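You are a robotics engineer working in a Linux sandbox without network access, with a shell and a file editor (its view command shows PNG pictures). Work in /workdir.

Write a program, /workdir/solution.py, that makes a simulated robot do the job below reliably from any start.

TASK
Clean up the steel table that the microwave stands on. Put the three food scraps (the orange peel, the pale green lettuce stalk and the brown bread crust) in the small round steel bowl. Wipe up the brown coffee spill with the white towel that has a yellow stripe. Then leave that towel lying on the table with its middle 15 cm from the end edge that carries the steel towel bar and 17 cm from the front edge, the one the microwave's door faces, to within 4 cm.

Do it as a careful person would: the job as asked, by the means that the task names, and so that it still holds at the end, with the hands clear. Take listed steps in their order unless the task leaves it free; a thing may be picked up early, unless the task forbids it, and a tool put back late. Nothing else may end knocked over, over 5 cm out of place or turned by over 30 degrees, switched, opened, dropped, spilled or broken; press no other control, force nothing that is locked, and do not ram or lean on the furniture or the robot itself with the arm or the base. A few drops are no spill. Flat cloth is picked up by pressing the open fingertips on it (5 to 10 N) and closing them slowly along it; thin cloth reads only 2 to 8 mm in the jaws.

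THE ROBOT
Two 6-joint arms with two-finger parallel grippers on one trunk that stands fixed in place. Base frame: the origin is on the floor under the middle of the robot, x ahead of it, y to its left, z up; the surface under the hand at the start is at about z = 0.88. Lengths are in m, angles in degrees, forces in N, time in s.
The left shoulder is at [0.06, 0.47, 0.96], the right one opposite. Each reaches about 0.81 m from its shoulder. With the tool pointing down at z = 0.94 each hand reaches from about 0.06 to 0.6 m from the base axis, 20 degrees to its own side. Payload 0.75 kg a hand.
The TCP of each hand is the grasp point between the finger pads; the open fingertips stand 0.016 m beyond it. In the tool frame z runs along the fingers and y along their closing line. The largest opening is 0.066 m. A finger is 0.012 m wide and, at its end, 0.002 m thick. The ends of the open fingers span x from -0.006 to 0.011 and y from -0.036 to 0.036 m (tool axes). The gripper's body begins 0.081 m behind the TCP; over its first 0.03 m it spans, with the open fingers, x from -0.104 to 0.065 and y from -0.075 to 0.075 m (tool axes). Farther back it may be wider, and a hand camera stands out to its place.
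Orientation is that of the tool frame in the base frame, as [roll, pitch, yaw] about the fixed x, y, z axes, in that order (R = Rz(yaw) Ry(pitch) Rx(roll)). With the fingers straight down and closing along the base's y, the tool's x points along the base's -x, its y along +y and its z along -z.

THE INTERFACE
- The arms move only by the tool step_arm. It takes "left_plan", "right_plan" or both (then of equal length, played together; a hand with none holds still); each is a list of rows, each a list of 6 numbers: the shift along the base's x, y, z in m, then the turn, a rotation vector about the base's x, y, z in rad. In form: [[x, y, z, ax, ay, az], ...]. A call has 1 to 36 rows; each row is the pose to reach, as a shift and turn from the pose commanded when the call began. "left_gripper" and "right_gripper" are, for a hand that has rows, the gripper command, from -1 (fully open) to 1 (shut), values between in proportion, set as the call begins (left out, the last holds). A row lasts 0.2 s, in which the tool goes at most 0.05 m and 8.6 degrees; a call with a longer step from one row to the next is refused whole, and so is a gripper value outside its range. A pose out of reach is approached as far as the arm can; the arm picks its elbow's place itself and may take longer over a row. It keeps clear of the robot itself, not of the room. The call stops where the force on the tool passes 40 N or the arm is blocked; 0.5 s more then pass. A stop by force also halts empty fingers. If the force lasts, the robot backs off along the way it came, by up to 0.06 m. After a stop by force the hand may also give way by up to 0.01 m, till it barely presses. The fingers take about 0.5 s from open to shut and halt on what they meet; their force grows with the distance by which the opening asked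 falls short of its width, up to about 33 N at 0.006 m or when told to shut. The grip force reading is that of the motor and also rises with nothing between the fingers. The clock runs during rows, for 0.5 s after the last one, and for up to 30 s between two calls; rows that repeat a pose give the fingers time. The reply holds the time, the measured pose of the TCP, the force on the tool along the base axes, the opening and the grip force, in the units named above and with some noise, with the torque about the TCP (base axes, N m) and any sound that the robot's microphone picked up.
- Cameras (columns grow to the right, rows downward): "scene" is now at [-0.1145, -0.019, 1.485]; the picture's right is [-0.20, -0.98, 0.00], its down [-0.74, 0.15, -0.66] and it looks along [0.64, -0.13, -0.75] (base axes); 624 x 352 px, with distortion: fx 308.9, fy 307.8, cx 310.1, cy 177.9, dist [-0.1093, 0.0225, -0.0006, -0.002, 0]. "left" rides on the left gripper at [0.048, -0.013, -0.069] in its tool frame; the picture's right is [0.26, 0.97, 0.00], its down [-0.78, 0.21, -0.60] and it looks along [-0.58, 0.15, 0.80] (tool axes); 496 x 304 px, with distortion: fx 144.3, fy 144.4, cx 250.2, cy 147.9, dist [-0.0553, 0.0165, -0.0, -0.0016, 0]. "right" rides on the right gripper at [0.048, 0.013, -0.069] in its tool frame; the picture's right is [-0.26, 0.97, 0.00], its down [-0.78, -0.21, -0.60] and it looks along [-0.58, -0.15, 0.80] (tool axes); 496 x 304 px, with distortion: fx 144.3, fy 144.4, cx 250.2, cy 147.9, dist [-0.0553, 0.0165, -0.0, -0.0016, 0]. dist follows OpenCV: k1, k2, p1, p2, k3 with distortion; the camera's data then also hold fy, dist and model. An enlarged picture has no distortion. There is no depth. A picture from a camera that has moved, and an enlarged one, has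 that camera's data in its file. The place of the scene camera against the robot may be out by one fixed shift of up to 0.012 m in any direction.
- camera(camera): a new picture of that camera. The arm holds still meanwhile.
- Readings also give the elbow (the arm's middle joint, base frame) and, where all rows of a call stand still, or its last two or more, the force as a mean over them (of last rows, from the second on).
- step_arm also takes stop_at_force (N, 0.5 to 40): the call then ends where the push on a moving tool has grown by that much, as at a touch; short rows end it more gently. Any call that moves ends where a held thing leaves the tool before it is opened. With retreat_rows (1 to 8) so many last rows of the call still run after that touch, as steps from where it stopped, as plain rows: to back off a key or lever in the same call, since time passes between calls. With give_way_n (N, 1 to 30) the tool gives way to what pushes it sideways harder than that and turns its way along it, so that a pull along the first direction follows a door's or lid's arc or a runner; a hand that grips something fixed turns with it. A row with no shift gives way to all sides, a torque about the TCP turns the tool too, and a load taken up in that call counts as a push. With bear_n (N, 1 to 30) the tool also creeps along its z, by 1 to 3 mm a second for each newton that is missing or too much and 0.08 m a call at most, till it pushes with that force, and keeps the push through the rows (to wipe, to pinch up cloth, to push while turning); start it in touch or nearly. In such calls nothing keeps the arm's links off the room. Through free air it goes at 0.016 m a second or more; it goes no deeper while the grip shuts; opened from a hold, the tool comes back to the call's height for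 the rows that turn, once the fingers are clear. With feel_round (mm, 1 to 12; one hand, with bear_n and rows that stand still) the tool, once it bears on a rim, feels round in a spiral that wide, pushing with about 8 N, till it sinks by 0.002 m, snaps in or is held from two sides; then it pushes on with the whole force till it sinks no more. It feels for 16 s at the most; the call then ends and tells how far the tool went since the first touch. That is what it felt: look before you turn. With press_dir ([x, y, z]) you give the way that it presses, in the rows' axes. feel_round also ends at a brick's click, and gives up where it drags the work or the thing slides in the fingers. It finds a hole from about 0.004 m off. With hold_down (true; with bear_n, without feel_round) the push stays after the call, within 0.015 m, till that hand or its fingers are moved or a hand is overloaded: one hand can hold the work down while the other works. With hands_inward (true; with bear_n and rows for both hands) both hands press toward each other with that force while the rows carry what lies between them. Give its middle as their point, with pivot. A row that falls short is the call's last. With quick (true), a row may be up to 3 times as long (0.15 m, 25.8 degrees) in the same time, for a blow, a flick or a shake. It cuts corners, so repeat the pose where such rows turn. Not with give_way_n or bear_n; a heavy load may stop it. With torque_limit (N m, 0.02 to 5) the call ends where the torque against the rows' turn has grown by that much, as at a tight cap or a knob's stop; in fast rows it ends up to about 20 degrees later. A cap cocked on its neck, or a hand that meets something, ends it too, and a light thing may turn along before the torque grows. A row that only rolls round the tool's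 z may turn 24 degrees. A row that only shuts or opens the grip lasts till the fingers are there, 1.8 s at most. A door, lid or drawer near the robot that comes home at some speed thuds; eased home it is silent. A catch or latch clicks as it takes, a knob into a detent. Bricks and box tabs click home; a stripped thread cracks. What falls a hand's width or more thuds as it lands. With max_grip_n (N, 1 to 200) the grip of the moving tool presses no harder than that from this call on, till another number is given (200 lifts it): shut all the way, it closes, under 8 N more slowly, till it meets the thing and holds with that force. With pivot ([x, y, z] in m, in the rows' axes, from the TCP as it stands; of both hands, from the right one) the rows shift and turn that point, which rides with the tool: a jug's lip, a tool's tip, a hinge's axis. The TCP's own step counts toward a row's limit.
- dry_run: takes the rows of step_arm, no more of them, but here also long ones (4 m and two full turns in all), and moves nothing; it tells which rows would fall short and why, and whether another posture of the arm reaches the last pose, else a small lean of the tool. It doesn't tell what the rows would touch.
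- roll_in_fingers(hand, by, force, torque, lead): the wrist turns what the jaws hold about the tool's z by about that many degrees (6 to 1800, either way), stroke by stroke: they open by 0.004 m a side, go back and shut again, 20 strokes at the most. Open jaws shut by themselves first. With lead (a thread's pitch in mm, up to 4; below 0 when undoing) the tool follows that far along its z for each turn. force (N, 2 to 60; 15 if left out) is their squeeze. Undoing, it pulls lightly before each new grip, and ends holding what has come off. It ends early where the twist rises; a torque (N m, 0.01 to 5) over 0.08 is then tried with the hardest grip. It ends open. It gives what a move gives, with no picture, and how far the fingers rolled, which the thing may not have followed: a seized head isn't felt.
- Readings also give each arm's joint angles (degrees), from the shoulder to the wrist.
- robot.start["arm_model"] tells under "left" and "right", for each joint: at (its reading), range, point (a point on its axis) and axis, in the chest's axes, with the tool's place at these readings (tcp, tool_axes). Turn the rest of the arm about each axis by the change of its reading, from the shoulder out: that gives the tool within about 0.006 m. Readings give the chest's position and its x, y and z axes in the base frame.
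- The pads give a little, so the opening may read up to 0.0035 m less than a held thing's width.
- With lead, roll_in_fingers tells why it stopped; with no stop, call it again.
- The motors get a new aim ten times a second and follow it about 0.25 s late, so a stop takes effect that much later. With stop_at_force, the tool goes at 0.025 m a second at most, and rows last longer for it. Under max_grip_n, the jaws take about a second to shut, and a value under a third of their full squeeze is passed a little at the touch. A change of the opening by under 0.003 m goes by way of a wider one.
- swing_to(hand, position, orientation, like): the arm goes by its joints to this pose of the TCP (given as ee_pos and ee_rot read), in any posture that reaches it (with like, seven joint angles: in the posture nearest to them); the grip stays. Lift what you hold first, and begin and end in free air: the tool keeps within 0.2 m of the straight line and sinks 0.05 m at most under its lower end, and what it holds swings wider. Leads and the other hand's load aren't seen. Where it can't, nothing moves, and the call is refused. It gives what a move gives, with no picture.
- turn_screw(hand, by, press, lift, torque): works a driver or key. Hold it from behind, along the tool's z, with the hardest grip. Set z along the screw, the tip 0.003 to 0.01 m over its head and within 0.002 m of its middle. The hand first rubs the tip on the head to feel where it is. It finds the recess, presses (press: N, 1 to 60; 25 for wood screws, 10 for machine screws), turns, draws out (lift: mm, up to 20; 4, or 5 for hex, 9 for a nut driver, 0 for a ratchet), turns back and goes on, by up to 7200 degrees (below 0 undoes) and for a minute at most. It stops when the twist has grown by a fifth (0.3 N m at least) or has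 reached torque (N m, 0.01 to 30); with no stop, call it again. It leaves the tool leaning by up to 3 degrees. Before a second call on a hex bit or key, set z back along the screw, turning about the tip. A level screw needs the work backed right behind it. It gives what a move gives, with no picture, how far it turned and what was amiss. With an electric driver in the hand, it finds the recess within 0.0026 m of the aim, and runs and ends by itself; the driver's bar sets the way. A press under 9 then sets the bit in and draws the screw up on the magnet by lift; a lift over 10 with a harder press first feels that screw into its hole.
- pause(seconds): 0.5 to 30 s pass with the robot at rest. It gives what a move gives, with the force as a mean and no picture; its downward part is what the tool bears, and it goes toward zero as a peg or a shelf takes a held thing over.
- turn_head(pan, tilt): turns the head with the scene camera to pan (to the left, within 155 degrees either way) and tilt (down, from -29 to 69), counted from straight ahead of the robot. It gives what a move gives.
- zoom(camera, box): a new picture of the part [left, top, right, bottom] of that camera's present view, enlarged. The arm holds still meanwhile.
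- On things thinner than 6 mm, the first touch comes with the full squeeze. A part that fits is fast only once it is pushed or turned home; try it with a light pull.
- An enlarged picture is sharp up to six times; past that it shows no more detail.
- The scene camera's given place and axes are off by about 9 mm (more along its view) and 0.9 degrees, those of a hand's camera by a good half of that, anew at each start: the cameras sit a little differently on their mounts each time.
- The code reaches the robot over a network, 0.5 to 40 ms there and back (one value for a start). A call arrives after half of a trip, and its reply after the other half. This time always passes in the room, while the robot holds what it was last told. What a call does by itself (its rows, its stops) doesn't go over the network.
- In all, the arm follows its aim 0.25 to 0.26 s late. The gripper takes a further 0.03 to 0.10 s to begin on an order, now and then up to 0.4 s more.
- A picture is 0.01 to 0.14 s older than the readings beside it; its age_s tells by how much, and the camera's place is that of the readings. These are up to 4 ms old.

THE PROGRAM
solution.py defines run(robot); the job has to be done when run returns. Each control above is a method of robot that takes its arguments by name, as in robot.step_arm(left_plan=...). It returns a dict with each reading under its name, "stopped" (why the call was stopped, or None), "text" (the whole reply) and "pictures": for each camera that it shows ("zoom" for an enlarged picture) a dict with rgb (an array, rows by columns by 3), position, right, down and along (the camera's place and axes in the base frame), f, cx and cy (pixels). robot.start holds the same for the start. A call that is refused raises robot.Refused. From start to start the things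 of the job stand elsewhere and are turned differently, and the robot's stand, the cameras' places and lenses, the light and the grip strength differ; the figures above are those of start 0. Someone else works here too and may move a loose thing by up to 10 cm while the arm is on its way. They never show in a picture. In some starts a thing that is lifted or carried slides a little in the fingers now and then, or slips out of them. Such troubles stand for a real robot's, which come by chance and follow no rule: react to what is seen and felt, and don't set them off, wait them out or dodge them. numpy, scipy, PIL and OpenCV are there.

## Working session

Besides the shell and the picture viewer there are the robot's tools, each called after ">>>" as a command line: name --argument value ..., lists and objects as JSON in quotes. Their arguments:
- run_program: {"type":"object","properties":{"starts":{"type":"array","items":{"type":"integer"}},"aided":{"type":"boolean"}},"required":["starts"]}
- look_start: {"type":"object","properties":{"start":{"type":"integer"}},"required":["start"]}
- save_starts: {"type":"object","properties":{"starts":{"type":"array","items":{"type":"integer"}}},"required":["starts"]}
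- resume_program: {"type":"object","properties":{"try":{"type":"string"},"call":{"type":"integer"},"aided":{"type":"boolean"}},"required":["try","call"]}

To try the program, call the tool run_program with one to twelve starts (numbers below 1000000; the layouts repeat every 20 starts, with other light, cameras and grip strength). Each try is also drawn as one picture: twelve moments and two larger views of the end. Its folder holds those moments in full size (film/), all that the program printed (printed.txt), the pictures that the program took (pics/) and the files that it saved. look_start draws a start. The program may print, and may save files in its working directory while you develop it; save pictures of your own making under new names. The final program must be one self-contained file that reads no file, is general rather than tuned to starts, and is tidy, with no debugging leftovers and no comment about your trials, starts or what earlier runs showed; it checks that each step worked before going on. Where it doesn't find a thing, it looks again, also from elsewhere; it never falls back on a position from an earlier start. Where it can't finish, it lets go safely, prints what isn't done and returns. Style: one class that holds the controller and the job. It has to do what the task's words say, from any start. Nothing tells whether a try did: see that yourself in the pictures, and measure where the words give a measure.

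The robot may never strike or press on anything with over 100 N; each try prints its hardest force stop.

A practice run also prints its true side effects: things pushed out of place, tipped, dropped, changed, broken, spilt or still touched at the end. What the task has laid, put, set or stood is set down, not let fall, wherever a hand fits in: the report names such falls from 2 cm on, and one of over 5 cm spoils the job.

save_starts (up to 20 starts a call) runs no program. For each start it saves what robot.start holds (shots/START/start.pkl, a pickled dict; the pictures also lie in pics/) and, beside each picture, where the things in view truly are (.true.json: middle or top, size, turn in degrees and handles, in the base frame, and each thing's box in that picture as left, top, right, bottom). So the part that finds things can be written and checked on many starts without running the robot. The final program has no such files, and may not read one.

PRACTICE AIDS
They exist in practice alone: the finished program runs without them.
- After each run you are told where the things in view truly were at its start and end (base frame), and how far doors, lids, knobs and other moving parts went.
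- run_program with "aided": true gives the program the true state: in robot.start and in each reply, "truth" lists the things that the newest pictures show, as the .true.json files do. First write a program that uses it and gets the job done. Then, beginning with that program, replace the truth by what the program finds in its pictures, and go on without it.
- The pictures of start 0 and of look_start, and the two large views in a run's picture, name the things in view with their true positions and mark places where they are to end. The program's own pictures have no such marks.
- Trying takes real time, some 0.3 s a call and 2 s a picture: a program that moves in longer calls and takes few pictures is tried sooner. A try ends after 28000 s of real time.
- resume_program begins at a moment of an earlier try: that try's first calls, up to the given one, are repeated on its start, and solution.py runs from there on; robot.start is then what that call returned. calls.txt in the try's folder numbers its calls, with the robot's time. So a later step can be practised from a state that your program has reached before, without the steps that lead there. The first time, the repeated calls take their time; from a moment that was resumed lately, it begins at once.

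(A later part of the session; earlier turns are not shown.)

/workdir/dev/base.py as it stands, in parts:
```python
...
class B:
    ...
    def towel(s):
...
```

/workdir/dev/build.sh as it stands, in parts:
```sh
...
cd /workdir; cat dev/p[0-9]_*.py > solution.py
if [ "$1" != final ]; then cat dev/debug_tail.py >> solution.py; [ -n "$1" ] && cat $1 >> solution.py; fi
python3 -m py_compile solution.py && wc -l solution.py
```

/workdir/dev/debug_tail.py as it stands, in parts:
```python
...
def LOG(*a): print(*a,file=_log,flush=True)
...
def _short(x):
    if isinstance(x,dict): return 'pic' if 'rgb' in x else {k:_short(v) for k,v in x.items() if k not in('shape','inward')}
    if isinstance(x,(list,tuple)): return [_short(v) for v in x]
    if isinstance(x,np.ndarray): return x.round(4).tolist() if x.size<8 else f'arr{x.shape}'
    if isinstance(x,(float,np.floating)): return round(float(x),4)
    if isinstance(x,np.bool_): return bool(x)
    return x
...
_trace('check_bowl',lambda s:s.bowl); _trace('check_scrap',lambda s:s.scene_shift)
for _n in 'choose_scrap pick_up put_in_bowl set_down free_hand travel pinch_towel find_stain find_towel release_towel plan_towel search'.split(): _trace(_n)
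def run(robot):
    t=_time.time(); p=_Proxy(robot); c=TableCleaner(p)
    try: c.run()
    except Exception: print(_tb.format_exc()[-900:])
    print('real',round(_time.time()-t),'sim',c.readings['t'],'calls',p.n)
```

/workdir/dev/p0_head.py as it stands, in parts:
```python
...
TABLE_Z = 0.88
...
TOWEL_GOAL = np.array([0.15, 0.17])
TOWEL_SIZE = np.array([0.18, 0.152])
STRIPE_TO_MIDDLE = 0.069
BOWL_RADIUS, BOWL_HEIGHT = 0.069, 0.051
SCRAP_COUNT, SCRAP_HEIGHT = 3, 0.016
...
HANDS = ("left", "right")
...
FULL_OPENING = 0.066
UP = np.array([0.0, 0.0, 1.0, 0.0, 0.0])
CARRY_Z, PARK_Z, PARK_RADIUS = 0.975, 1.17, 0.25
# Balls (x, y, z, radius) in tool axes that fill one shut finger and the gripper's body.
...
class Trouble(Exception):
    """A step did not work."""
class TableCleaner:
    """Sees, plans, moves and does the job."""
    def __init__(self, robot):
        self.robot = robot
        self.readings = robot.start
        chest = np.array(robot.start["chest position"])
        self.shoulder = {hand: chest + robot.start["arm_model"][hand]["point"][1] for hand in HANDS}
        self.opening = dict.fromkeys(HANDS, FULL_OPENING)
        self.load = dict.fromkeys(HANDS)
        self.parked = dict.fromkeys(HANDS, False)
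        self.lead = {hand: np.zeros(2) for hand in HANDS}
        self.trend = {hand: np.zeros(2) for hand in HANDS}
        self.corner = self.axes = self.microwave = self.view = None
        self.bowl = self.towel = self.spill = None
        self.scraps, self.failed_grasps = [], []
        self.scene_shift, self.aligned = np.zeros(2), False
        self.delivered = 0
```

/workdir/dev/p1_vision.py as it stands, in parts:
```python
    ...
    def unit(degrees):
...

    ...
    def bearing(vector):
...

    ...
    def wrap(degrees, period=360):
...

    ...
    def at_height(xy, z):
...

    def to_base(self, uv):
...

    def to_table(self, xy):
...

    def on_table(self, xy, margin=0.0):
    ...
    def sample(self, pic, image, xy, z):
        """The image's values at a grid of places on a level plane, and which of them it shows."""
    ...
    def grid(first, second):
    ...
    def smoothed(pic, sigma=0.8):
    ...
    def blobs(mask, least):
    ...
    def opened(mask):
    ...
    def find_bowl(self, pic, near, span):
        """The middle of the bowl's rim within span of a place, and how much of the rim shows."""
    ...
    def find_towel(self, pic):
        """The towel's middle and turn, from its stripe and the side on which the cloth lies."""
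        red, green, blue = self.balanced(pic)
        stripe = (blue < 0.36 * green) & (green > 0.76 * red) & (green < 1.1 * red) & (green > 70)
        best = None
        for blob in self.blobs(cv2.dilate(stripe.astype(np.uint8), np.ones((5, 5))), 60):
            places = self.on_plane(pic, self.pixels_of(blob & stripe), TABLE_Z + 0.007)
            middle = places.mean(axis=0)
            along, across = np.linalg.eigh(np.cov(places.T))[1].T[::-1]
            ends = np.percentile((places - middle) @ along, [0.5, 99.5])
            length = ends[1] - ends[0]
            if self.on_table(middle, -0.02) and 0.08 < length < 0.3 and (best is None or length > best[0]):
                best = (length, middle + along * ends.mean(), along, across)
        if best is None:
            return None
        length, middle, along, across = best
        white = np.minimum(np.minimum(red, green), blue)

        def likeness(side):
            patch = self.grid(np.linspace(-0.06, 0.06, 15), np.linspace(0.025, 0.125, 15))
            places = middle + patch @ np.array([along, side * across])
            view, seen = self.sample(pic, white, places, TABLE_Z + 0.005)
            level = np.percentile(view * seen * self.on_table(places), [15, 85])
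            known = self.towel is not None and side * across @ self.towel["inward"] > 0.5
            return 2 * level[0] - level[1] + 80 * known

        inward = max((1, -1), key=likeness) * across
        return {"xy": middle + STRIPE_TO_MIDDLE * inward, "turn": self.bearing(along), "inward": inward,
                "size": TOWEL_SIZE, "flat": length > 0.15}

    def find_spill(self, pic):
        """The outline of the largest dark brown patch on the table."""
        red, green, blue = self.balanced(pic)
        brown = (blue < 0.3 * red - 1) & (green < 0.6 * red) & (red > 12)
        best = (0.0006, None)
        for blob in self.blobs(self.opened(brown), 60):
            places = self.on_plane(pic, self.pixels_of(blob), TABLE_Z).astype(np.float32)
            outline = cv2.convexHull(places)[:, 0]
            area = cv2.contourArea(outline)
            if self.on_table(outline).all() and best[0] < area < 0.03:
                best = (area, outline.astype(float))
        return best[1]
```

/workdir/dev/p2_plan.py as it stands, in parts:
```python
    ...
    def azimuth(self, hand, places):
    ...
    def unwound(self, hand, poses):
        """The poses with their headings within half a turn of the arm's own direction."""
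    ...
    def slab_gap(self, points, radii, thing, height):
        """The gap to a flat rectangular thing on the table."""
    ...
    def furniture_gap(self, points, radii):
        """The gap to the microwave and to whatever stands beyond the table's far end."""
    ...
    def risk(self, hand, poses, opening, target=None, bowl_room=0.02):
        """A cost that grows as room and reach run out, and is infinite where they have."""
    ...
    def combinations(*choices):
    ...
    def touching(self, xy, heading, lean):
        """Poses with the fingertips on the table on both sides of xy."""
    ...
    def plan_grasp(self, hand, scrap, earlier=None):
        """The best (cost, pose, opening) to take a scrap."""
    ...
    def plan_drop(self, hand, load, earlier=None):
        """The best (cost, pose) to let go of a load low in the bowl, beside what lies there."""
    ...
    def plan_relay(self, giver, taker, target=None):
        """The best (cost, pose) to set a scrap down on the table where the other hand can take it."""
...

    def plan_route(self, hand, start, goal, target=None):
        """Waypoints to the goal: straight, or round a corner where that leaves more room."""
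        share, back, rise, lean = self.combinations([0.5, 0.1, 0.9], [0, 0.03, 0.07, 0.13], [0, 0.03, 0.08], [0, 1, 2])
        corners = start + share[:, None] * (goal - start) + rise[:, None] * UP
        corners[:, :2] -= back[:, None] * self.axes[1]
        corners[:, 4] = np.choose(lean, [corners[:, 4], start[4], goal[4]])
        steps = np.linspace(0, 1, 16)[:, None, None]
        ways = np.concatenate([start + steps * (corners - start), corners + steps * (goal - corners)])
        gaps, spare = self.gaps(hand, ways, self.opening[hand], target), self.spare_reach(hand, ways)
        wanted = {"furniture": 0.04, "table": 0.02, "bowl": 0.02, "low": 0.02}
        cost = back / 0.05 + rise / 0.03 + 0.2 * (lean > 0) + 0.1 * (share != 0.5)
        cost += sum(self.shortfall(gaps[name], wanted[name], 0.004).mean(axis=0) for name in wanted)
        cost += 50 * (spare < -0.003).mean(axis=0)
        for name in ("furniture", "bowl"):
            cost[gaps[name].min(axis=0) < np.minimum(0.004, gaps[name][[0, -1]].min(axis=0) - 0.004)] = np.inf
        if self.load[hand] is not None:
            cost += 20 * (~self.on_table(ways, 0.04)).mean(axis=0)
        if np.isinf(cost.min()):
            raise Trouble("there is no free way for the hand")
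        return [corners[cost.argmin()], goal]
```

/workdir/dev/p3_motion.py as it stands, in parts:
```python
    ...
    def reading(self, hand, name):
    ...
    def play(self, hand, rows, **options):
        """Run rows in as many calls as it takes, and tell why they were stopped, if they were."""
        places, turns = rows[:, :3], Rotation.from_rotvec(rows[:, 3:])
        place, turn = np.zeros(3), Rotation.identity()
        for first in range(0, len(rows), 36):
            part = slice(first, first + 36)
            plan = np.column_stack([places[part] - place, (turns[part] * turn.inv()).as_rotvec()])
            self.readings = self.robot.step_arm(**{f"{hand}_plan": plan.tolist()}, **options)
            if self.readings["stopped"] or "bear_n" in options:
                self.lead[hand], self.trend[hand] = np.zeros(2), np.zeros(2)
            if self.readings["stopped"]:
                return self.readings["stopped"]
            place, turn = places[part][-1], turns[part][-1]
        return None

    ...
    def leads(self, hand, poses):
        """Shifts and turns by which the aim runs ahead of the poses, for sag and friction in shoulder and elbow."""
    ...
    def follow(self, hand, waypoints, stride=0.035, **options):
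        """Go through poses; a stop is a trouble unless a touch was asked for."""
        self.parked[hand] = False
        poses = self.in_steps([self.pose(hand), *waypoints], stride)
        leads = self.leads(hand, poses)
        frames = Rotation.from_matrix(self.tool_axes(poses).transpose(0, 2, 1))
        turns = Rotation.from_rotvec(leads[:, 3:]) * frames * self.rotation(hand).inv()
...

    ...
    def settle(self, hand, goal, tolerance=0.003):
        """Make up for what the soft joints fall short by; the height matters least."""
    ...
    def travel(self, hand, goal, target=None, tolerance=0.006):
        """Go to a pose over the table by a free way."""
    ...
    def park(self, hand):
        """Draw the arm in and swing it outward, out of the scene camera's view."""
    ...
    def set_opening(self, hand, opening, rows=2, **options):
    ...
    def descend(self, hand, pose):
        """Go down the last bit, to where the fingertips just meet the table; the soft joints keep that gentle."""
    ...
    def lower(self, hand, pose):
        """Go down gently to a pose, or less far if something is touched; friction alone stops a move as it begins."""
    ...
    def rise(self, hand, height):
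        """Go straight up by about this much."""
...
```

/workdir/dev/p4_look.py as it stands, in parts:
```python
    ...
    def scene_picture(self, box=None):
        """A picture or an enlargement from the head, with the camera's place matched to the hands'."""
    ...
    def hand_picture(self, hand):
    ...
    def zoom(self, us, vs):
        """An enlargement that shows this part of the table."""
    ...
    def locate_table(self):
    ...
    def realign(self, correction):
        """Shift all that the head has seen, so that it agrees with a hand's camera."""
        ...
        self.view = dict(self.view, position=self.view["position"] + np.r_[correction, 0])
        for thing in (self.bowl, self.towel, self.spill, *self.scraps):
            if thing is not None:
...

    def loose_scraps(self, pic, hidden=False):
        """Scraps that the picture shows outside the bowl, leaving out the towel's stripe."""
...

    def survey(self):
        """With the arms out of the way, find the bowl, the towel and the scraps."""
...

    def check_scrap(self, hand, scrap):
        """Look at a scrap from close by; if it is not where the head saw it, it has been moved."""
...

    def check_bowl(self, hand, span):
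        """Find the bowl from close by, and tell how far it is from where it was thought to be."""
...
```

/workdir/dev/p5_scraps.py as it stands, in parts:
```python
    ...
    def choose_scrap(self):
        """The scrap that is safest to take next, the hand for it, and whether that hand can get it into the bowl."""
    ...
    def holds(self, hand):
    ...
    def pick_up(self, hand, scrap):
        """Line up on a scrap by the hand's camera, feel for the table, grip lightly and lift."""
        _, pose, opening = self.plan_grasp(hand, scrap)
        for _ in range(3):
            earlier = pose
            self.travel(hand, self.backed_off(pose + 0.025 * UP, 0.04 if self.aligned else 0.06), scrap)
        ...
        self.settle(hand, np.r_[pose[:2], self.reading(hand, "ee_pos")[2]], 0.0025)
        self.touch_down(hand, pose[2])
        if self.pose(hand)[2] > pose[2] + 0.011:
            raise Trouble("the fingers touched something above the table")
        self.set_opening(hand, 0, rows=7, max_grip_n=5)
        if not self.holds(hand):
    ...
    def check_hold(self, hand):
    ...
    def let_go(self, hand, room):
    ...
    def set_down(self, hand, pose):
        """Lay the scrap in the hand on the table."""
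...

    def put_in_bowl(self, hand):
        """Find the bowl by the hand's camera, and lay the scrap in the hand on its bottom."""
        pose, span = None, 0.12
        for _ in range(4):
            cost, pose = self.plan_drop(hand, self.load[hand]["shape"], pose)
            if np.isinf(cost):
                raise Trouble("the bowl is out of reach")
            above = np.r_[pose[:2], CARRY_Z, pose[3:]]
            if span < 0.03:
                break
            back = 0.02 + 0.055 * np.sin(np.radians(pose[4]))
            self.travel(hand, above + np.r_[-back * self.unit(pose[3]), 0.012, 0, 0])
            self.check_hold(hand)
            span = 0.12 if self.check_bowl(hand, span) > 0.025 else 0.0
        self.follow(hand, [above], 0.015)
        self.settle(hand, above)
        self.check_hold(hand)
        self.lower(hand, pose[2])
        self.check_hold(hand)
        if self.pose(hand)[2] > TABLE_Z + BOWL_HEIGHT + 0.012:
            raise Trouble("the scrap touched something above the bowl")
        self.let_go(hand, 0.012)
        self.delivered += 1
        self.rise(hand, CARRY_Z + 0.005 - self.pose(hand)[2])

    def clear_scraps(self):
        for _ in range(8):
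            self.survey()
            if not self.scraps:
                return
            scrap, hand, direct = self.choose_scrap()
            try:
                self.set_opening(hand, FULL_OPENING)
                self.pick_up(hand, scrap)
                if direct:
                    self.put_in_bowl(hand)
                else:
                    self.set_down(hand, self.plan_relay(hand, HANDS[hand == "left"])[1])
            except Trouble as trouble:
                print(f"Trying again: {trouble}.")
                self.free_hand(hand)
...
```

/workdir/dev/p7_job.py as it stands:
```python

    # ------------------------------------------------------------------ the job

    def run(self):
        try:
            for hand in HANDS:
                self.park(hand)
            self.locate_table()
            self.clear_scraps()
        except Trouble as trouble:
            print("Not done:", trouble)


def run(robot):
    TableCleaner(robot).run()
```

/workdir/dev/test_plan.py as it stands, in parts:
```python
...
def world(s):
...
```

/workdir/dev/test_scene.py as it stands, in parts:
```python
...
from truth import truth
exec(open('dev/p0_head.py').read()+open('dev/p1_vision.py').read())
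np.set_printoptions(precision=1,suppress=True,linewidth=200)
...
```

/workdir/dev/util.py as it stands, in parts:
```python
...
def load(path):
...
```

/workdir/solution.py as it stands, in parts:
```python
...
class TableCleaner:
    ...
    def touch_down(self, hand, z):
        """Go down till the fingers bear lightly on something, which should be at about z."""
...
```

View /tmp/w.png

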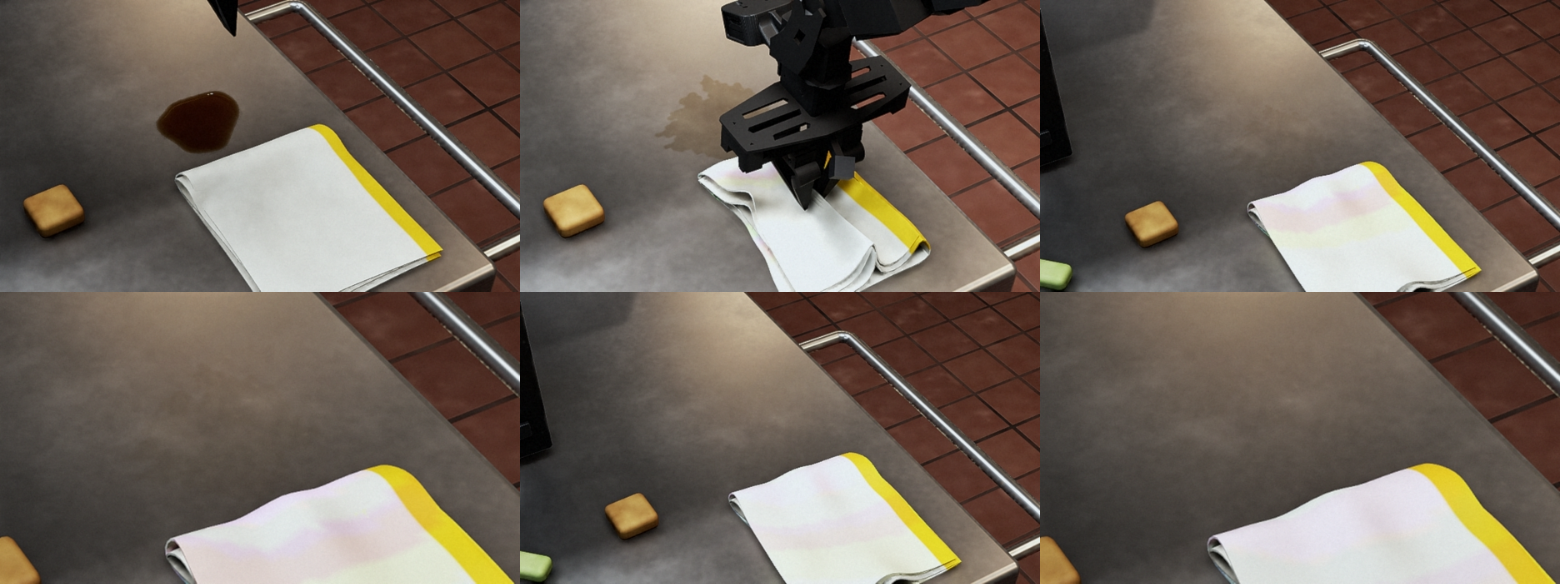

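```bash
cd /workdir && python3 - <<'EOF'
p='dev/p0_head.py'; s=open(p).read()
s=s.replace("STRIPE_TO_MIDDLE = 0.069\n","TOWEL_HEIGHT, STRIPE_TO_MIDDLE = 0.005, 0.069\n")
s=s.replace("UP = np.array([0.0, 0.0, 1.0, 0.0, 0.0])\n","UP, DOWN = np.array([0.0, 0.0, 1.0, 0.0, 0.0]), [0.0, 0.0, -1.0]\n")
s=s.replace("CARRY_Z, PARK_Z, PARK_RADIUS = 0.975, 1.17, 0.25","CARRY_Z, SEARCH_Z, PARK_Z, PARK_RADIUS = 0.975, 1.02, 1.17, 0.25")
s=s.replace("        self.bowl = self.towel = self.spill = None\n","        self.bowl = self.towel = self.towel_side = self.spill = None\n")
open(p,'w').write(s)

p='dev/p1_vision.py'; s=open(p).read()
s=s.replace('known = self.towel is not None and side * across @ self.towel["inward"] > 0.5','known = self.towel_side is not None and side * across @ self.towel_side > 0.5')
s=s.replace('''        inward = max((1, -1), key=likeness) * across
''','''        self.towel_side = inward = max((1, -1), key=likeness) * across
''')
s=s.replace('"""The outline of the largest dark brown patch on the table."""','"""The outline, in (u, v), of the largest dark brown patch on the table."""')
s=s.replace("best = (area, outline.astype(float))","best = (area, self.to_table(outline))")
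open(p,'w').write(s)

p='dev/p3_motion.py'; s=open(p).read()
s=s.replace('''            self.readings = self.robot.step_arm(**{f"{hand}_plan": plan.tolist()}, **options)
''','''            try:
                self.readings = self.robot.step_arm(**{f"{hand}_plan": plan.tolist()}, **options)
            except self.robot.Refused as refusal:
                raise Trouble(f"a move was refused ({refusal})") from refusal
''')
s=s.replace("        leads = self.leads(hand, poses)\n",'''        leads = np.zeros((len(poses), 6)) if "bear_n" in options else self.leads(hand, poses)
''')
open(p,'w').write(s)

p='dev/p4_look.py'; s=open(p).read()
s=s.replace("for thing in (self.bowl, self.towel, self.spill, *self.scraps):","for thing in (self.bowl, self.towel, *self.scraps):")
a=s.index("    def survey(self"); b=s.index("    def check_scrap(self")
s=s[:a]+'''    def notice(self, pics):
        """Add the things that these pictures show, the closest view first, to those that are known."""
        for pic in pics:
            self.towel = self.towel or self.find_towel(pic)
            if self.spill is None:
                self.spill = self.find_spill(pic)
        if self.bowl is None:
            place, score = self.find_bowl(pics[-1], self.to_base([0.42, 0.25]), 0.48)
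            self.bowl = {"xy": place} if score > 0.4 else None
        sightings = [scrap for pic in pics for scrap in self.loose_scraps(pic)]
        for scrap in sorted(sightings, key=lambda scrap: not scrap["whole"]):
            if all(np.linalg.norm(scrap["xy"] - other["xy"]) > 0.028 for other in self.scraps):
                self.scraps.append(scrap)

    def survey(self, enough):
        """With the arms out of the way, find the things anew; where that is not enough, look from elsewhere."""
        for hand in HANDS:
            self.park(hand)
        self.bowl, self.towel, self.scraps = None, None, []
        self.notice([self.zoom((-0.02, 0.44), (-0.02, 0.4)), self.zoom((0.34, 0.8), (-0.02, 0.36)),
                     self.zoom((-0.08, 0.84), (-0.03, 0.45))])
        if not enough():
            self.notice([self.scene_picture()])
        for hand in HANDS:
            for spot in self.to_base([[0.15, 0.3], [0.15, 0.1], [0.3, 0.15], [0.45, 0.17], [0.6, 0.17], [0.75, 0.17]]):
                pose = None if enough() else self.plan_look(hand, spot)
                if pose is not None:
                    self.travel(hand, pose, tolerance=0.015)
                    self.notice([self.hand_picture(hand)])
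            self.park(hand)
        return enough()

'''+s[b:]
a=s.index("    def check_bowl(self")
s=s[:a]+'''    def check_bowl(self):
        """Look past the hand whether the bowl still stands where it stood, and tell if so."""
        u, v = self.to_table(self.bowl["xy"])
        place, score = self.find_bowl(self.zoom((u - 0.19, u + 0.19), (v - 0.15, v + 0.22)), self.bowl["xy"], 0.12)
        if score < 0.25:
            raise Trouble("the bowl is no longer where it was")
        if np.linalg.norm(place - self.bowl["xy"]) < 0.008:
            return True
        self.bowl["xy"] = place
        return False

    def check_towel(self, hand):
        """Look at the towel from close by; if it is not where the head saw it, it has been moved."""
        seen = self.find_towel(self.hand_picture(hand))
        if seen is None or np.linalg.norm(seen["xy"] - self.towel["xy"]) > (0.03 if self.aligned else 0.06):
            self.aligned = False
            raise Trouble("the towel is no longer where it was")
        if not self.aligned:
            self.realign(seen["xy"] - self.towel["xy"])

    def tints(self):
        """A grid of (u, v) around the spill, how brown the table looks there, and where it lies bare."""
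        low, high = self.spill.min(axis=0) - 0.07, self.spill.max(axis=0) + [0.07, 0.12]
        cells = self.grid(*[np.arange(first, last, 0.003) for first, last in zip(low, high)])
        pic, places = self.zoom(*zip(low, high)), self.to_base(cells)
        red, _, blue = cv2.split(self.smoothed(pic, 2) + 10)
        tint, bare = self.sample(pic, np.log(red / blue), places, TABLE_Z)
        points = self.at_height(places, TABLE_Z)[..., None, :]
        bare &= self.on_table(places, 0.015) & (self.furniture_gap(points, 0) > 0.04)
        for thing in (self.towel, *self.scraps):
            bare &= self.slab_gap(points, 0, thing, SCRAP_HEIGHT) > 0.018
        return cells, tint, bare

    def clean_tints(self):
        """How the table around the spill would look if it were clean."""
        cells, tint, bare = self.tints()
        spill = cv2.fillConvexPoly(np.zeros(tint.shape, np.uint8), np.int32((self.spill - cells[0, 0]) / 0.003), 1)
        bare &= cv2.dilate(spill, np.ones((9, 9))) == 0
        total, weight = (cv2.GaussianBlur(np.float32(values), (0, 0), 8) for values in (tint * bare, bare))
        return np.where(bare, tint, total / (weight + 1e-9))

    def find_stain(self, clean):
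        """The (u, v) of all that looks browner than the clean table, if it is more than a few drops."""
        cells, tint, bare = self.tints()
        excess = tint - clean
        stains = self.blobs(self.opened(bare & (excess - np.percentile(excess[bare], 35) > 0.06)), 25)
        return cells[np.any(stains, axis=0)] if stains else None
'''
open(p,'w').write(s)

p='dev/p2_plan.py'; s=open(p).read()
a=s.index("    def plan_route(self")
s=s[:a]+'''    def plan_pinch(self, path):
        """The hand and the pose that can pinch the towel's middle and slide it along a path of (u, v)."""
        ahead = self.bearing(self.axes[1])
        ahead += self.wrap(self.towel["turn"] - ahead, 90)
        places, options = np.vstack([self.towel["xy"], self.to_base(path)]), []
        for hand, turn, lean in itertools.product(HANDS, (0, 90, -90), range(0, 33, 4)):
            poses = self.touching(places, *np.outer([ahead + turn, lean], np.ones(len(places)))) + TOWEL_HEIGHT * UP
            cost = self.risk(hand, poses, FULL_OPENING, self.towel).max() + (lean / 16) ** 2 + abs(turn) / 15
            options.append((cost, hand, self.unwound(hand, poses[0])))
        cost, hand, pose = min(options, key=lambda option: option[0])
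        if np.isinf(cost):
            raise Trouble("no hand can slide the towel there")
        return hand, pose

    def plan_look(self, hand, spot):
        """A pose from which the hand's camera looks down on a spot, if there is one."""
        back, lean = self.combinations([0.04, 0.1, 0.16], [0, 15, 30])
        heading = np.full(len(lean), self.azimuth(hand, spot))
        poses = np.column_stack([self.at_height(spot - back[:, None] * self.unit(heading), SEARCH_Z), heading, lean])
        cost = self.risk(hand, poses, FULL_OPENING) + back / 0.05 + lean / 20
        return poses[cost.argmin()] if cost.min() < 8 else None

'''+s[a:]
open(p,'w').write(s)

p='dev/p5_scraps.py'; s=open(p).read()
s=s.replace('''        self.touch_down(hand, pose[2])
        if self.pose(hand)[2] > pose[2] + 0.011:
            raise Trouble("the fingers touched something above the table")
''','''        self.descend(hand, pose)
''')
s=s.replace("        self.touch_down(hand, pose[2])\n","        self.descend(hand, pose)\n")
s=s.replace('''        _, pose, opening = self.plan_grasp(hand, scrap)
        for _ in range(3):''','''        _, pose, opening = self.plan_grasp(hand, scrap)
        self.set_opening(hand, FULL_OPENING)
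        for _ in range(3):''')
a=s.index("    def put_in_bowl(self")
s=s[:a]+'''    def put_in_bowl(self, hand):
        """Carry the scrap in the hand over the bowl and lay it on the bottom."""
        pose = None
        for _ in range(3):
            cost, pose = self.plan_drop(hand, self.load[hand]["shape"], pose)
            if np.isinf(cost):
                raise Trouble("the bowl is out of reach")
            above = np.r_[pose[:2], CARRY_Z, pose[3:]]
            self.travel(hand, above + np.r_[-0.05 * self.unit(pose[3]), 0.005, 0, 0], tolerance=0.01)
            self.check_hold(hand)
            if self.check_bowl():
                break
        else:
            raise Trouble("the bowl does not stand still")
        self.follow(hand, [above], 0.015)
        self.settle(hand, above)
        self.check_hold(hand)
        self.lower(hand, pose)
        self.check_hold(hand)
        if self.pose(hand)[2] > TABLE_Z + BOWL_HEIGHT + 0.006:
            raise Trouble("the scrap touched something above the bowl")
        self.let_go(hand, 0.012)
        self.delivered += 1
        self.rise(hand, CARRY_Z + 0.015 - self.pose(hand)[2])

    def carry(self, hand, scrap, direct):
        """Take a scrap to the bowl, or to where the other hand can reach it."""
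        self.pick_up(hand, scrap)
        if direct:
            self.put_in_bowl(hand)
        else:
            self.set_down(hand, self.plan_relay(hand, HANDS[hand == "left"])[1])

    def clear_scraps(self):
        for _ in range(16):
            if not self.survey(lambda: self.bowl and (self.scraps or self.delivered >= SCRAP_COUNT)):
                raise Trouble("the bowl or a scrap was not found")
            if not self.scraps:
                return
            scrap, hand, direct = self.choose_scrap()
            self.attempt(self.carry, hand, scrap, direct)
        raise Trouble("a scrap is still on the table")
'''
open(p,'w').write(s)

open('dev/p6_towel.py','w').write('''
    # ------------------------------------------------------------------ the towel

    def pinch_towel(self, hand, pose):
        """Press the open fingertips on the towel's middle and close them slowly along it."""
        self.set_opening(hand, FULL_OPENING, max_grip_n=200)
        self.travel(hand, pose + np.r_[-0.05 * self.unit(pose[3]), 0.09, 0, 0], self.towel, 0.01)
        before = self.towel["xy"]
        self.check_towel(hand)
        pose[:2] += self.towel["xy"] - before
        self.follow(hand, [pose + 0.03 * UP], 0.02)
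        self.follow(hand, [pose], 0.008)
        for opening in (FULL_OPENING, 0.05, 0.033, 0.016, 0):
            self.set_opening(hand, opening, rows=3, bear_n=7, press_dir=DOWN)
        self.set_opening(hand, 0, rows=2, bear_n=5, press_dir=DOWN)
        self.check_pinch(hand)

    def check_pinch(self, hand):
        if not 0.0015 < self.reading(hand, "grip_width") < 0.025:
            raise Trouble("the towel is not between the fingers")

    def release_towel(self, hand):
        """Opening the fingers where they rest spreads the fold out again."""
        self.set_opening(hand, FULL_OPENING, rows=5)
        self.rise(hand, TABLE_Z + 0.08 - self.pose(hand)[2])

    def slide_towel(self, hand, pose, path):
        """Pinch the towel, slide its middle along a path of (u, v) under light pressure, and let go."""
        self.pinch_towel(hand, pose)
        offset = self.pose(hand)[:2] - self.towel["xy"]
        for places in np.array_split(self.to_base(path) + offset, max(len(path) // 2, 1)):
            height = self.pose(hand)[2]
            self.follow(hand, [np.r_[xy, height, pose[3:]] for xy in places], 0.016, bear_n=5, press_dir=DOWN)
            self.check_pinch(hand)
        self.release_towel(hand)

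    def wipe_path(self, stain):
        """Strokes to and fro over a stain, ending where the towel leaves the spill's place in view."""
        low, high = stain.min(axis=0), stain.max(axis=0)
        spread = max((high[0] - low[0]) / 2 - 0.02, 0.01)
        lanes = np.maximum((low[0] + high[0]) / 2 + spread * np.array([0, 1, -1, 0.5, -0.5, 1, -1, 0]), 0.09)
        near, far = max(low[1] - 0.045, 0.11), high[1] + 0.035
        aside = self.spill[:, 1].min() - 0.115
        if aside < 0.08:
            aside = self.spill[:, 1].max() + 0.115
        return np.array([[u, v] for u in lanes for v in (near, far)] + [[lanes[-1], near], [lanes[-1], aside]])

    def find_towel_again(self):
        if not self.survey(lambda: self.towel and self.spill is not None):
            raise Trouble("the towel or the spill was not found")

    def wipe_spill(self):
        self.find_towel_again()
        clean, stain = self.clean_tints(), self.spill
        for _ in range(5):
            path = self.wipe_path(stain)
            wiped = self.attempt(self.slide_towel, *self.plan_pinch(path), path)
            self.find_towel_again()
            if wiped:
                stain = self.find_stain(clean)
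            if stain is None:
                return
        raise Trouble("coffee is still on the table")

    def lay_towel(self):
        for tolerance in (0.012, 0.018, 0.022, 0.026, 0.03, 0.034):
            if not self.survey(lambda: self.towel):
                raise Trouble("the towel was not found")
            if np.linalg.norm(self.to_table(self.towel["xy"]) - TOWEL_GOAL) < tolerance:
                return
            self.attempt(self.slide_towel, *self.plan_pinch([TOWEL_GOAL]), [TOWEL_GOAL])
        raise Trouble("the towel is not in its place")
''')

open('dev/p7_job.py','w').write('''
    # ------------------------------------------------------------------ the job

    def attempt(self, action, hand, *details):
        """Tell whether an action of a hand worked; if not, leave that hand empty and off the table."""
        try:
            action(hand, *details)
        except Trouble as trouble:
            print(f"Looking again, because {trouble}.")
            self.free_hand(hand)
            return False
        return True

    def free_hand(self, hand):
        """Put back the scrap that the hand still holds, open it and lift it off the table."""
        if self.load[hand] is not None and self.holds(hand):
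            self.rise(hand, CARRY_Z - self.pose(hand)[2] if self.pose(hand)[2] > TABLE_Z + 0.025 else 0.02)
            self.set_down(hand, self.load[hand]["from"])
        if self.load[hand] is None and self.opening[hand] == 0:
            self.set_opening(hand, FULL_OPENING, rows=5)
        self.load[hand] = None
        self.rise(hand, TABLE_Z + 0.045 - self.pose(hand)[2])

    def withdraw(self):
        for hand in HANDS:
            for step in (self.free_hand, self.park):
                try:
                    step(hand)
                except Trouble as trouble:
                    print(f"The {hand} hand is not clear, because {trouble}.")

    def run(self):
        steps = {"putting the scraps in the bowl": self.clear_scraps, "wiping up the spill": self.wipe_spill,
                 "laying the towel in its place": self.lay_towel}
        try:
            for hand in HANDS:
                self.park(hand)
            self.locate_table()
        except Trouble as trouble:
            print(f"Not done: {', '.join(steps)}, because {trouble}.")
            return
        for name, step in steps.items():
            try:
                step()
                print(f"Done: {name}.")
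            except Trouble as trouble:
                print(f"Not done: {name}, because {trouble}.")
            self.withdraw()


def run(robot):
    TableCleaner(robot).run()
''')
p='dev/debug_tail.py'; s=open(p).read()
s=s.replace("'choose_scrap pick_up put_in_bowl set_down free_hand travel pinch_towel find_stain find_towel release_towel plan_towel search'","'choose_scrap pick_up put_in_bowl set_down free_hand travel pinch_towel find_stain check_towel find_towel release_towel plan_pinch plan_drop_ lower descend'")
s=s.replace("    if isinstance(x,np.bool_)","    if callable(x): return 'fn'\n    if isinstance(x,np.bool_)")
s=s.replace("def run(robot):",'''_fb=TableCleaner.find_bowl
def _fb2(self,pic,near,span):
    r=_fb(self,pic,near,span); LOG('   find_bowl',_short(near),span,'->',_short(r)); return r
TableCleaner.find_bowl=_fb2
_lo=TableCleaner.lower
def _lo2(self,hand,pose):
    LOG('ABOVE',hand,_short(self.pose(hand)),_short(self.bowl['xy'])); self.hand_picture(hand)
    return _lo(self,hand,pose)
TableCleaner.lower=_lo2
def run(robot):''')
open(p,'w').write(s)
EOF
dev/build.sh; cat > dev/t3.py <<'EOF'
import sys; sys.path.insert(0,'dev')
from test_plan import *
for s in range(20):
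    c,T=world(s); c.scraps=[]; c.spill=np.array([[0.08,0.23],[0.15,0.305]])
    path=c.wipe_path(c.spill); h,p=c.plan_pinch(path)
    spots=c.to_base([[0.15, 0.3], [0.15, 0.1], [0.3, 0.15], [0.45, 0.17], [0.6, 0.17], [0.75, 0.17]])
    print(s,h,p,[''.join('x' if c.plan_look(h,x) is not None else '.' for x in spots) for h in ('left','right')])
print(path)
EOF
python3 dev/t3.py
```

```text
1210 solution.py
0 right [  0.425  -0.208   0.901 -45.      0.   ] ['.xx...', 'xxxx..']
1 right [ 0.348 -0.397  0.901  0.     0.   ] ['..xxxx', 'xxxxxx']
2 right [ 0.348 -0.397  0.901  0.     0.   ] ['..xxxx', 'xxxxxx']
3 right [  0.39   -0.314   0.901 -45.      0.   ] ['......', 'xxxx..']
4 right [ 0.396 -0.347  0.902  0.     8.   ] ['..xxxx', 'xxxxx.']
5 right [  0.39   -0.173   0.901 -45.      0.   ] ['.xxxx.', 'xxxx..']
6 right [ 0.348 -0.297  0.901 -0.     0.   ] ['.xxxxx', 'xxxxx.']
7 right [  0.39   -0.173   0.901 -45.      0.   ] ['.xxxx.', 'xxxx..']
8 right [ 0.348 -0.397  0.901 -0.     0.   ] ['..xxxx', 'xxxxxx']
9 right [ 0.348 -0.397  0.901  0.     0.   ] ['..xxxx', 'xxxxxx']
10 right [  0.39   -0.173   0.901 -45.      0.   ] ['.xxxx.', 'xxxx..']
11 left [ 0.348  0.303  0.901 -0.     0.   ] ['xxxxxx', '......']
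12 right [ 0.396 -0.347  0.902  0.     8.   ] ['..xxxx', 'xxxxx.']
13 right [ 0.396 -0.347  0.902 -0.     8.   ] ['..xxxx', 'xxxxx.']
14 right [ 0.348 -0.297  0.901  0.     0.   ] ['.xxxxx', 'xxxxx.']
15 right [  0.39   -0.244   0.901 -45.      0.   ] ['.xxx..', 'xxxx..']
16 right [ 0.348 -0.397  0.901  0.     0.   ] ['..xxxx', 'xxxxxx']
17 right [  0.425  -0.208   0.901 -45.      0.   ] ['.xx...', 'xxxx..']
18 right [ 0.348 -0.297  0.901 -0.     0.   ] ['.xxxxx', 'xxxxx.']
19 right [ 0.348 -0.297  0.901 -0.     0.   ] ['.xxxxx', 'xxxxx.']
[[0.115 0.185]
 [0.115 0.34 ]
 [0.13  0.185]
 [0.13  0.34 ]
 [0.1   0.185]
 [0.1   0.34 ]
 [0.122 0.185]
 [0.122 0.34 ]
 [0.107 0.185]
 [0.107 0.34 ]
 [0.13  0.185]
 [0.13  0.34 ]
 [0.1   0.185]
 [0.1   0.34 ]
 [0.115 0.185]
 [0.115 0.34 ]
 [0.115 0.185]
 [0.115 0.115]]
```

>>> run_program --starts '[2,0,4]' --aided true

```text
start 2: the program ran to its end; ended at 375 s after 201 calls; force stops 0; side effects: none; picture: runs/014_start2/film.png
truly, at the start (base frame, m): orange peel middle [0.319, -0.229, 0.887], turned 33.0 degrees; soup bowl middle [0.287, 0.044, 0.906], turned 95.0 degrees; lettuce stalk middle [0.451, -0.113, 0.888], turned 46.0 degrees; bread crust middle [0.454, -0.224, 0.889], turned -178.0 degrees; yellow-striped bar towel middle [0.348, -0.397, 0.884], its own corners [[0.26, -0.323, 0.881], [0.259, -0.33, 0.883], [0.265, -0.33, 0.884], [0.27, -0.326, 0.885]], 26% lying open; oil bottle lid middle [0.43, 0.53, 1.083], turned -90.0 degrees; hot sauce bottle lid middle [0.5, 0.43, 1.083], turned -90.0 degrees; oil bottle middle [0.43, 0.53, 0.984], turned -90.0 degrees; hot sauce bottle middle [0.5, 0.43, 0.984], turned -90.0 degrees; dip cup middle [0.37, 0.7, 0.898], turned -90.0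 degrees; microwave time dial middle [0.563, -0.139, 1.037], turned to 0.0 degrees (shut 0.0, open 330.0); microwave start button middle [0.572, -0.161, 0.929], slid to -0.0 (shut 0.0, open 0.002); dip cup middle [0.37, 0.8, 0.898], turned -90.0 degrees; microwave stop button middle [0.572, -0.117, 0.929], slid to -0.0 (shut 0.0, open 0.002)
truly, at the end (base frame, m): orange peel middle [0.284, 0.041, 0.894], turned 68.0 degrees; soup bowl middle [0.287, 0.044, 0.906], turned 95.0 degrees; lettuce stalk middle [0.294, 0.032, 0.909], turned 37.0 degrees; bread crust middle [0.285, 0.031, 0.926], turned -113.0 degrees; yellow-striped bar towel middle [0.399, -0.352, 0.885], its own corners [[0.366, -0.244, 0.881], [0.362, -0.248, 0.882], [0.369, -0.25, 0.884], [0.375, -0.248, 0.885]], 27% lying open; oil bottle lid middle [0.43, 0.53, 1.083], turned -90.0 degrees; dip cup middle [0.37, 0.7, 0.898], turned -90.0 degrees; dip cup middle [0.37, 0.8, 0.898], turned -90.0 degrees; oil bottle middle [0.43, 0.53, 0.984], turned -90.0 degrees; dip cup middle [0.37, 0.9, 0.898], turned -90.0 degrees
truly, parts that move: microwave time dial turns from 0 (shut) to 330 (open) degrees: 0 at the start, 0 to 0 on the way, 0 at the end; microwave start button slides from 0 (shut) to 2 (open) mm: -0 at the start, -0 to -0 on the way, -0 at the end; microwave stop button slides from 0 (shut) to 2 (open) mm: -0 at the start, -0 to -0 on the way, -0 at the end; microwave door turns from 0 (shut) to 100 (open) degrees: 0 at the start, 0 to 0 on the way, 0 at the end; microwave turntable turns from 0 (shut) to 90 (open) degrees: 0 at the start, 0 to 0 on the way, 0 at the end
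Looking again, because the scrap slipped out of the fingers.
Done: putting the scraps in the bowl.
Done: wiping up the spill.
Looking again, because the towel is no longer where it was.
Looking again, because the towel is no longer where it was.
Looking again, because the towel is no longer where it was.
Done: laying the towel in its place.
real 1211 sim 374.7 calls 201

start 0: the program ran to its end; ended at 547 s after 323 calls; force stops 1, the hardest at 40 N; side effects: none; picture: runs/014_start0/film.png
truly, at the start (base frame, m): orange peel middle [0.47, -0.028, 0.887], turned 31.0 degrees; soup bowl middle [0.718, 0.151, 0.906], turned 8.0 degrees; lettuce stalk middle [0.639, -0.181, 0.888], turned -2.0 degrees; bread crust middle [0.602, -0.088, 0.889], turned -134.0 degrees; yellow-striped bar towel middle [0.425, -0.208, 0.884], its own corners [[0.415, -0.094, 0.881], [0.409, -0.098, 0.883], [0.414, -0.102, 0.884], [0.42, -0.104, 0.885]], 26% lying open; microwave time dial middle [0.76, -0.177, 1.037], turned to 0.0 degrees (shut 0.0, open 330.0); microwave start button middle [0.75, -0.199, 0.929], slid to -0.0 (shut 0.0, open 0.002)
truly, at the end (base frame, m): orange peel middle [0.72, 0.158, 0.894], turned 66.0 degrees; soup bowl middle [0.724, 0.153, 0.906], turned 5.0 degrees; lettuce stalk middle [0.639, -0.181, 0.888], turned -2.0 degrees; bread crust middle [0.477, -0.075, 0.889], turned -76.0 degrees; yellow-striped bar towel middle [0.503, -0.206, 0.884], its own corners [[0.502, -0.093, 0.881], [0.498, -0.096, 0.883], [0.502, -0.101, 0.884], [0.509, -0.104, 0.886]], 27% lying open; microwave table top [0.833, -0.182, 0.88], turned -135.0 degrees
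truly, parts that move: microwave time dial turns from 0 (shut) to 330 (open) degrees: 0 at the start, 0 to 0 on the way, 0 at the end; microwave start button slides from 0 (shut) to 2 (open) mm: -0 at the start, -0 to -0 on the way, -0 at the end; microwave stop button slides from 0 (shut) to 2 (open) mm: -0 at the start, -0 to -0 on the way, -0 at the end; microwave door turns from 0 (shut) to 100 (open) degrees: 0 at the start, 0 to 0 on the way, 0 at the end
Looking again, because the scrap touched something above the bowl.
Looking again, because the scrap touched something above the bowl.
Looking again, because the scrap touched something above the bowl.
Looking again, because the scrap touched something above the bowl.
Not done: putting the scraps in the bowl, because the left hand was stopped (stopped in row 4 (left hand): the force on the tool passed its limit at 40 N (the readings are from after the stop); the commanded pose is now the measured one).
Looking again, because the towel is not between the fingers.
Looking again, because the towel is not between the fingers.
Looking again, because the towel is not between the fingers.
Looking again, because the towel is not between the fingers.
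Looking again, because the towel is not between the fingers.
Not done: wiping up the spill, because coffee is still on the table.
Done: laying the towel in its place.
real 1819 sim 546.6 calls 323

start 4: the program ran to its end; ended at 550 s after 208 calls; force stops 0; side effects: none; picture: runs/014_start4/film.png
truly, at the start (base frame, m): orange peel middle [0.347, -0.177, 0.887], turned 83.0 degrees; soup bowl middle [0.42, 0.23, 0.906], turned -176.0 degrees; lettuce stalk middle [0.414, 0.069, 0.888], turned -132.0 degrees; bread crust middle [0.502, -0.074, 0.889], turned -49.0 degrees; yellow-striped bar towel middle [0.398, -0.347, 0.884], its own corners [[0.31, -0.273, 0.881], [0.309, -0.28, 0.883], [0.315, -0.28, 0.884], [0.321, -0.276, 0.885]], 26% lying open; microwave table top [0.668, -0.04, 0.88], turned -90.0 degrees; microwave time dial middle [0.613, -0.088, 1.037], turned to 0.0 degrees (shut 0.0, open 330.0); microwave door middle [0.638, 0.156, 1.031], turned to 0.0 degrees (shut 0.0, open 100.0); microwave start button middle [0.622, -0.11, 0.929], slid to -0.0 (shut 0.0, open 0.002); microwave stop button middle [0.622, -0.066, 0.929], slid to -0.0 (shut 0.0, open 0.002)
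truly, at the end (base frame, m): orange peel middle [0.347, -0.177, 0.887], turned 83.0 degrees; soup bowl middle [0.42, 0.23, 0.906], turned -176.0 degrees; lettuce stalk middle [0.414, 0.069, 0.888], turned -132.0 degrees; bread crust middle [0.502, -0.074, 0.889], turned -49.0 degrees; yellow-striped bar towel middle [0.452, -0.306, 0.886], its own corners [[0.383, -0.209, 0.881], [0.373, -0.241, 0.882], [0.379, -0.234, 0.884], [0.384, -0.232, 0.885]], 27% lying open; microwave table top [0.668, -0.04, 0.88], turned -90.0 degrees; oil bottle lid middle [0.48, 0.58, 1.083], turned -90.0 degrees; dip cup middle [0.42, 0.75, 0.898], turned -90.0 degrees; oil bottle middle [0.48, 0.58, 0.984], turned -90.0 degrees; dip cup middle [0.42, 0.85, 0.898], turned -90.0 degrees
truly, parts that move: microwave time dial turns from 0 (shut) to 330 (open) degrees: 0 at the start, 0 to 0 on the way, 0 at the end; microwave door turns from 0 (shut) to 100 (open) degrees: 0 at the start, 0 to 0 on the way, 0 at the end; microwave start button slides from 0 (shut) to 2 (open) mm: -0 at the start, -0 to -0 on the way, -0 at the end; microwave stop button slides from 0 (shut) to 2 (open) mm: -0 at the start, -0 to -0 on the way, -0 at the end; microwave turntable turns from 0 (shut) to 90 (open) degrees: 0 at the start, 0 to 0 on the way, 0 at the end
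Looking again, because a scrap is no longer where it was.
Looking again, because a scrap is no longer where it was.
Looking again, because a scrap is no longer where it was.
Looking again, because a scrap is no longer where it was.
Looking again, because a scrap is no longer where it was.
Looking again, because a scrap is no longer where it was.
Looking again, because a scrap is no longer where it was.
Looking again, because a scrap is no longer where it was.
Looking again, because a scrap is no longer where it was.
Looking again, because a scrap is no longer where it was.
Looking again, because a scrap is no longer where it was.
Looking again, because a scrap is no longer where it was.
Looking again, because a scrap is no longer where it was.
Looking again, because a scrap is no longer where it was.
Looking again, because a scrap is no longer where it was.
Looking again, because a scrap is no longer where it was.
Not done: putting the scraps in the bowl, because a scrap is still on the table.
Looking again, because the towel is no longer where it was.
Done: wiping up the spill.
Done: laying the towel in its place.
real 1749 sim 550.3 calls 208
```

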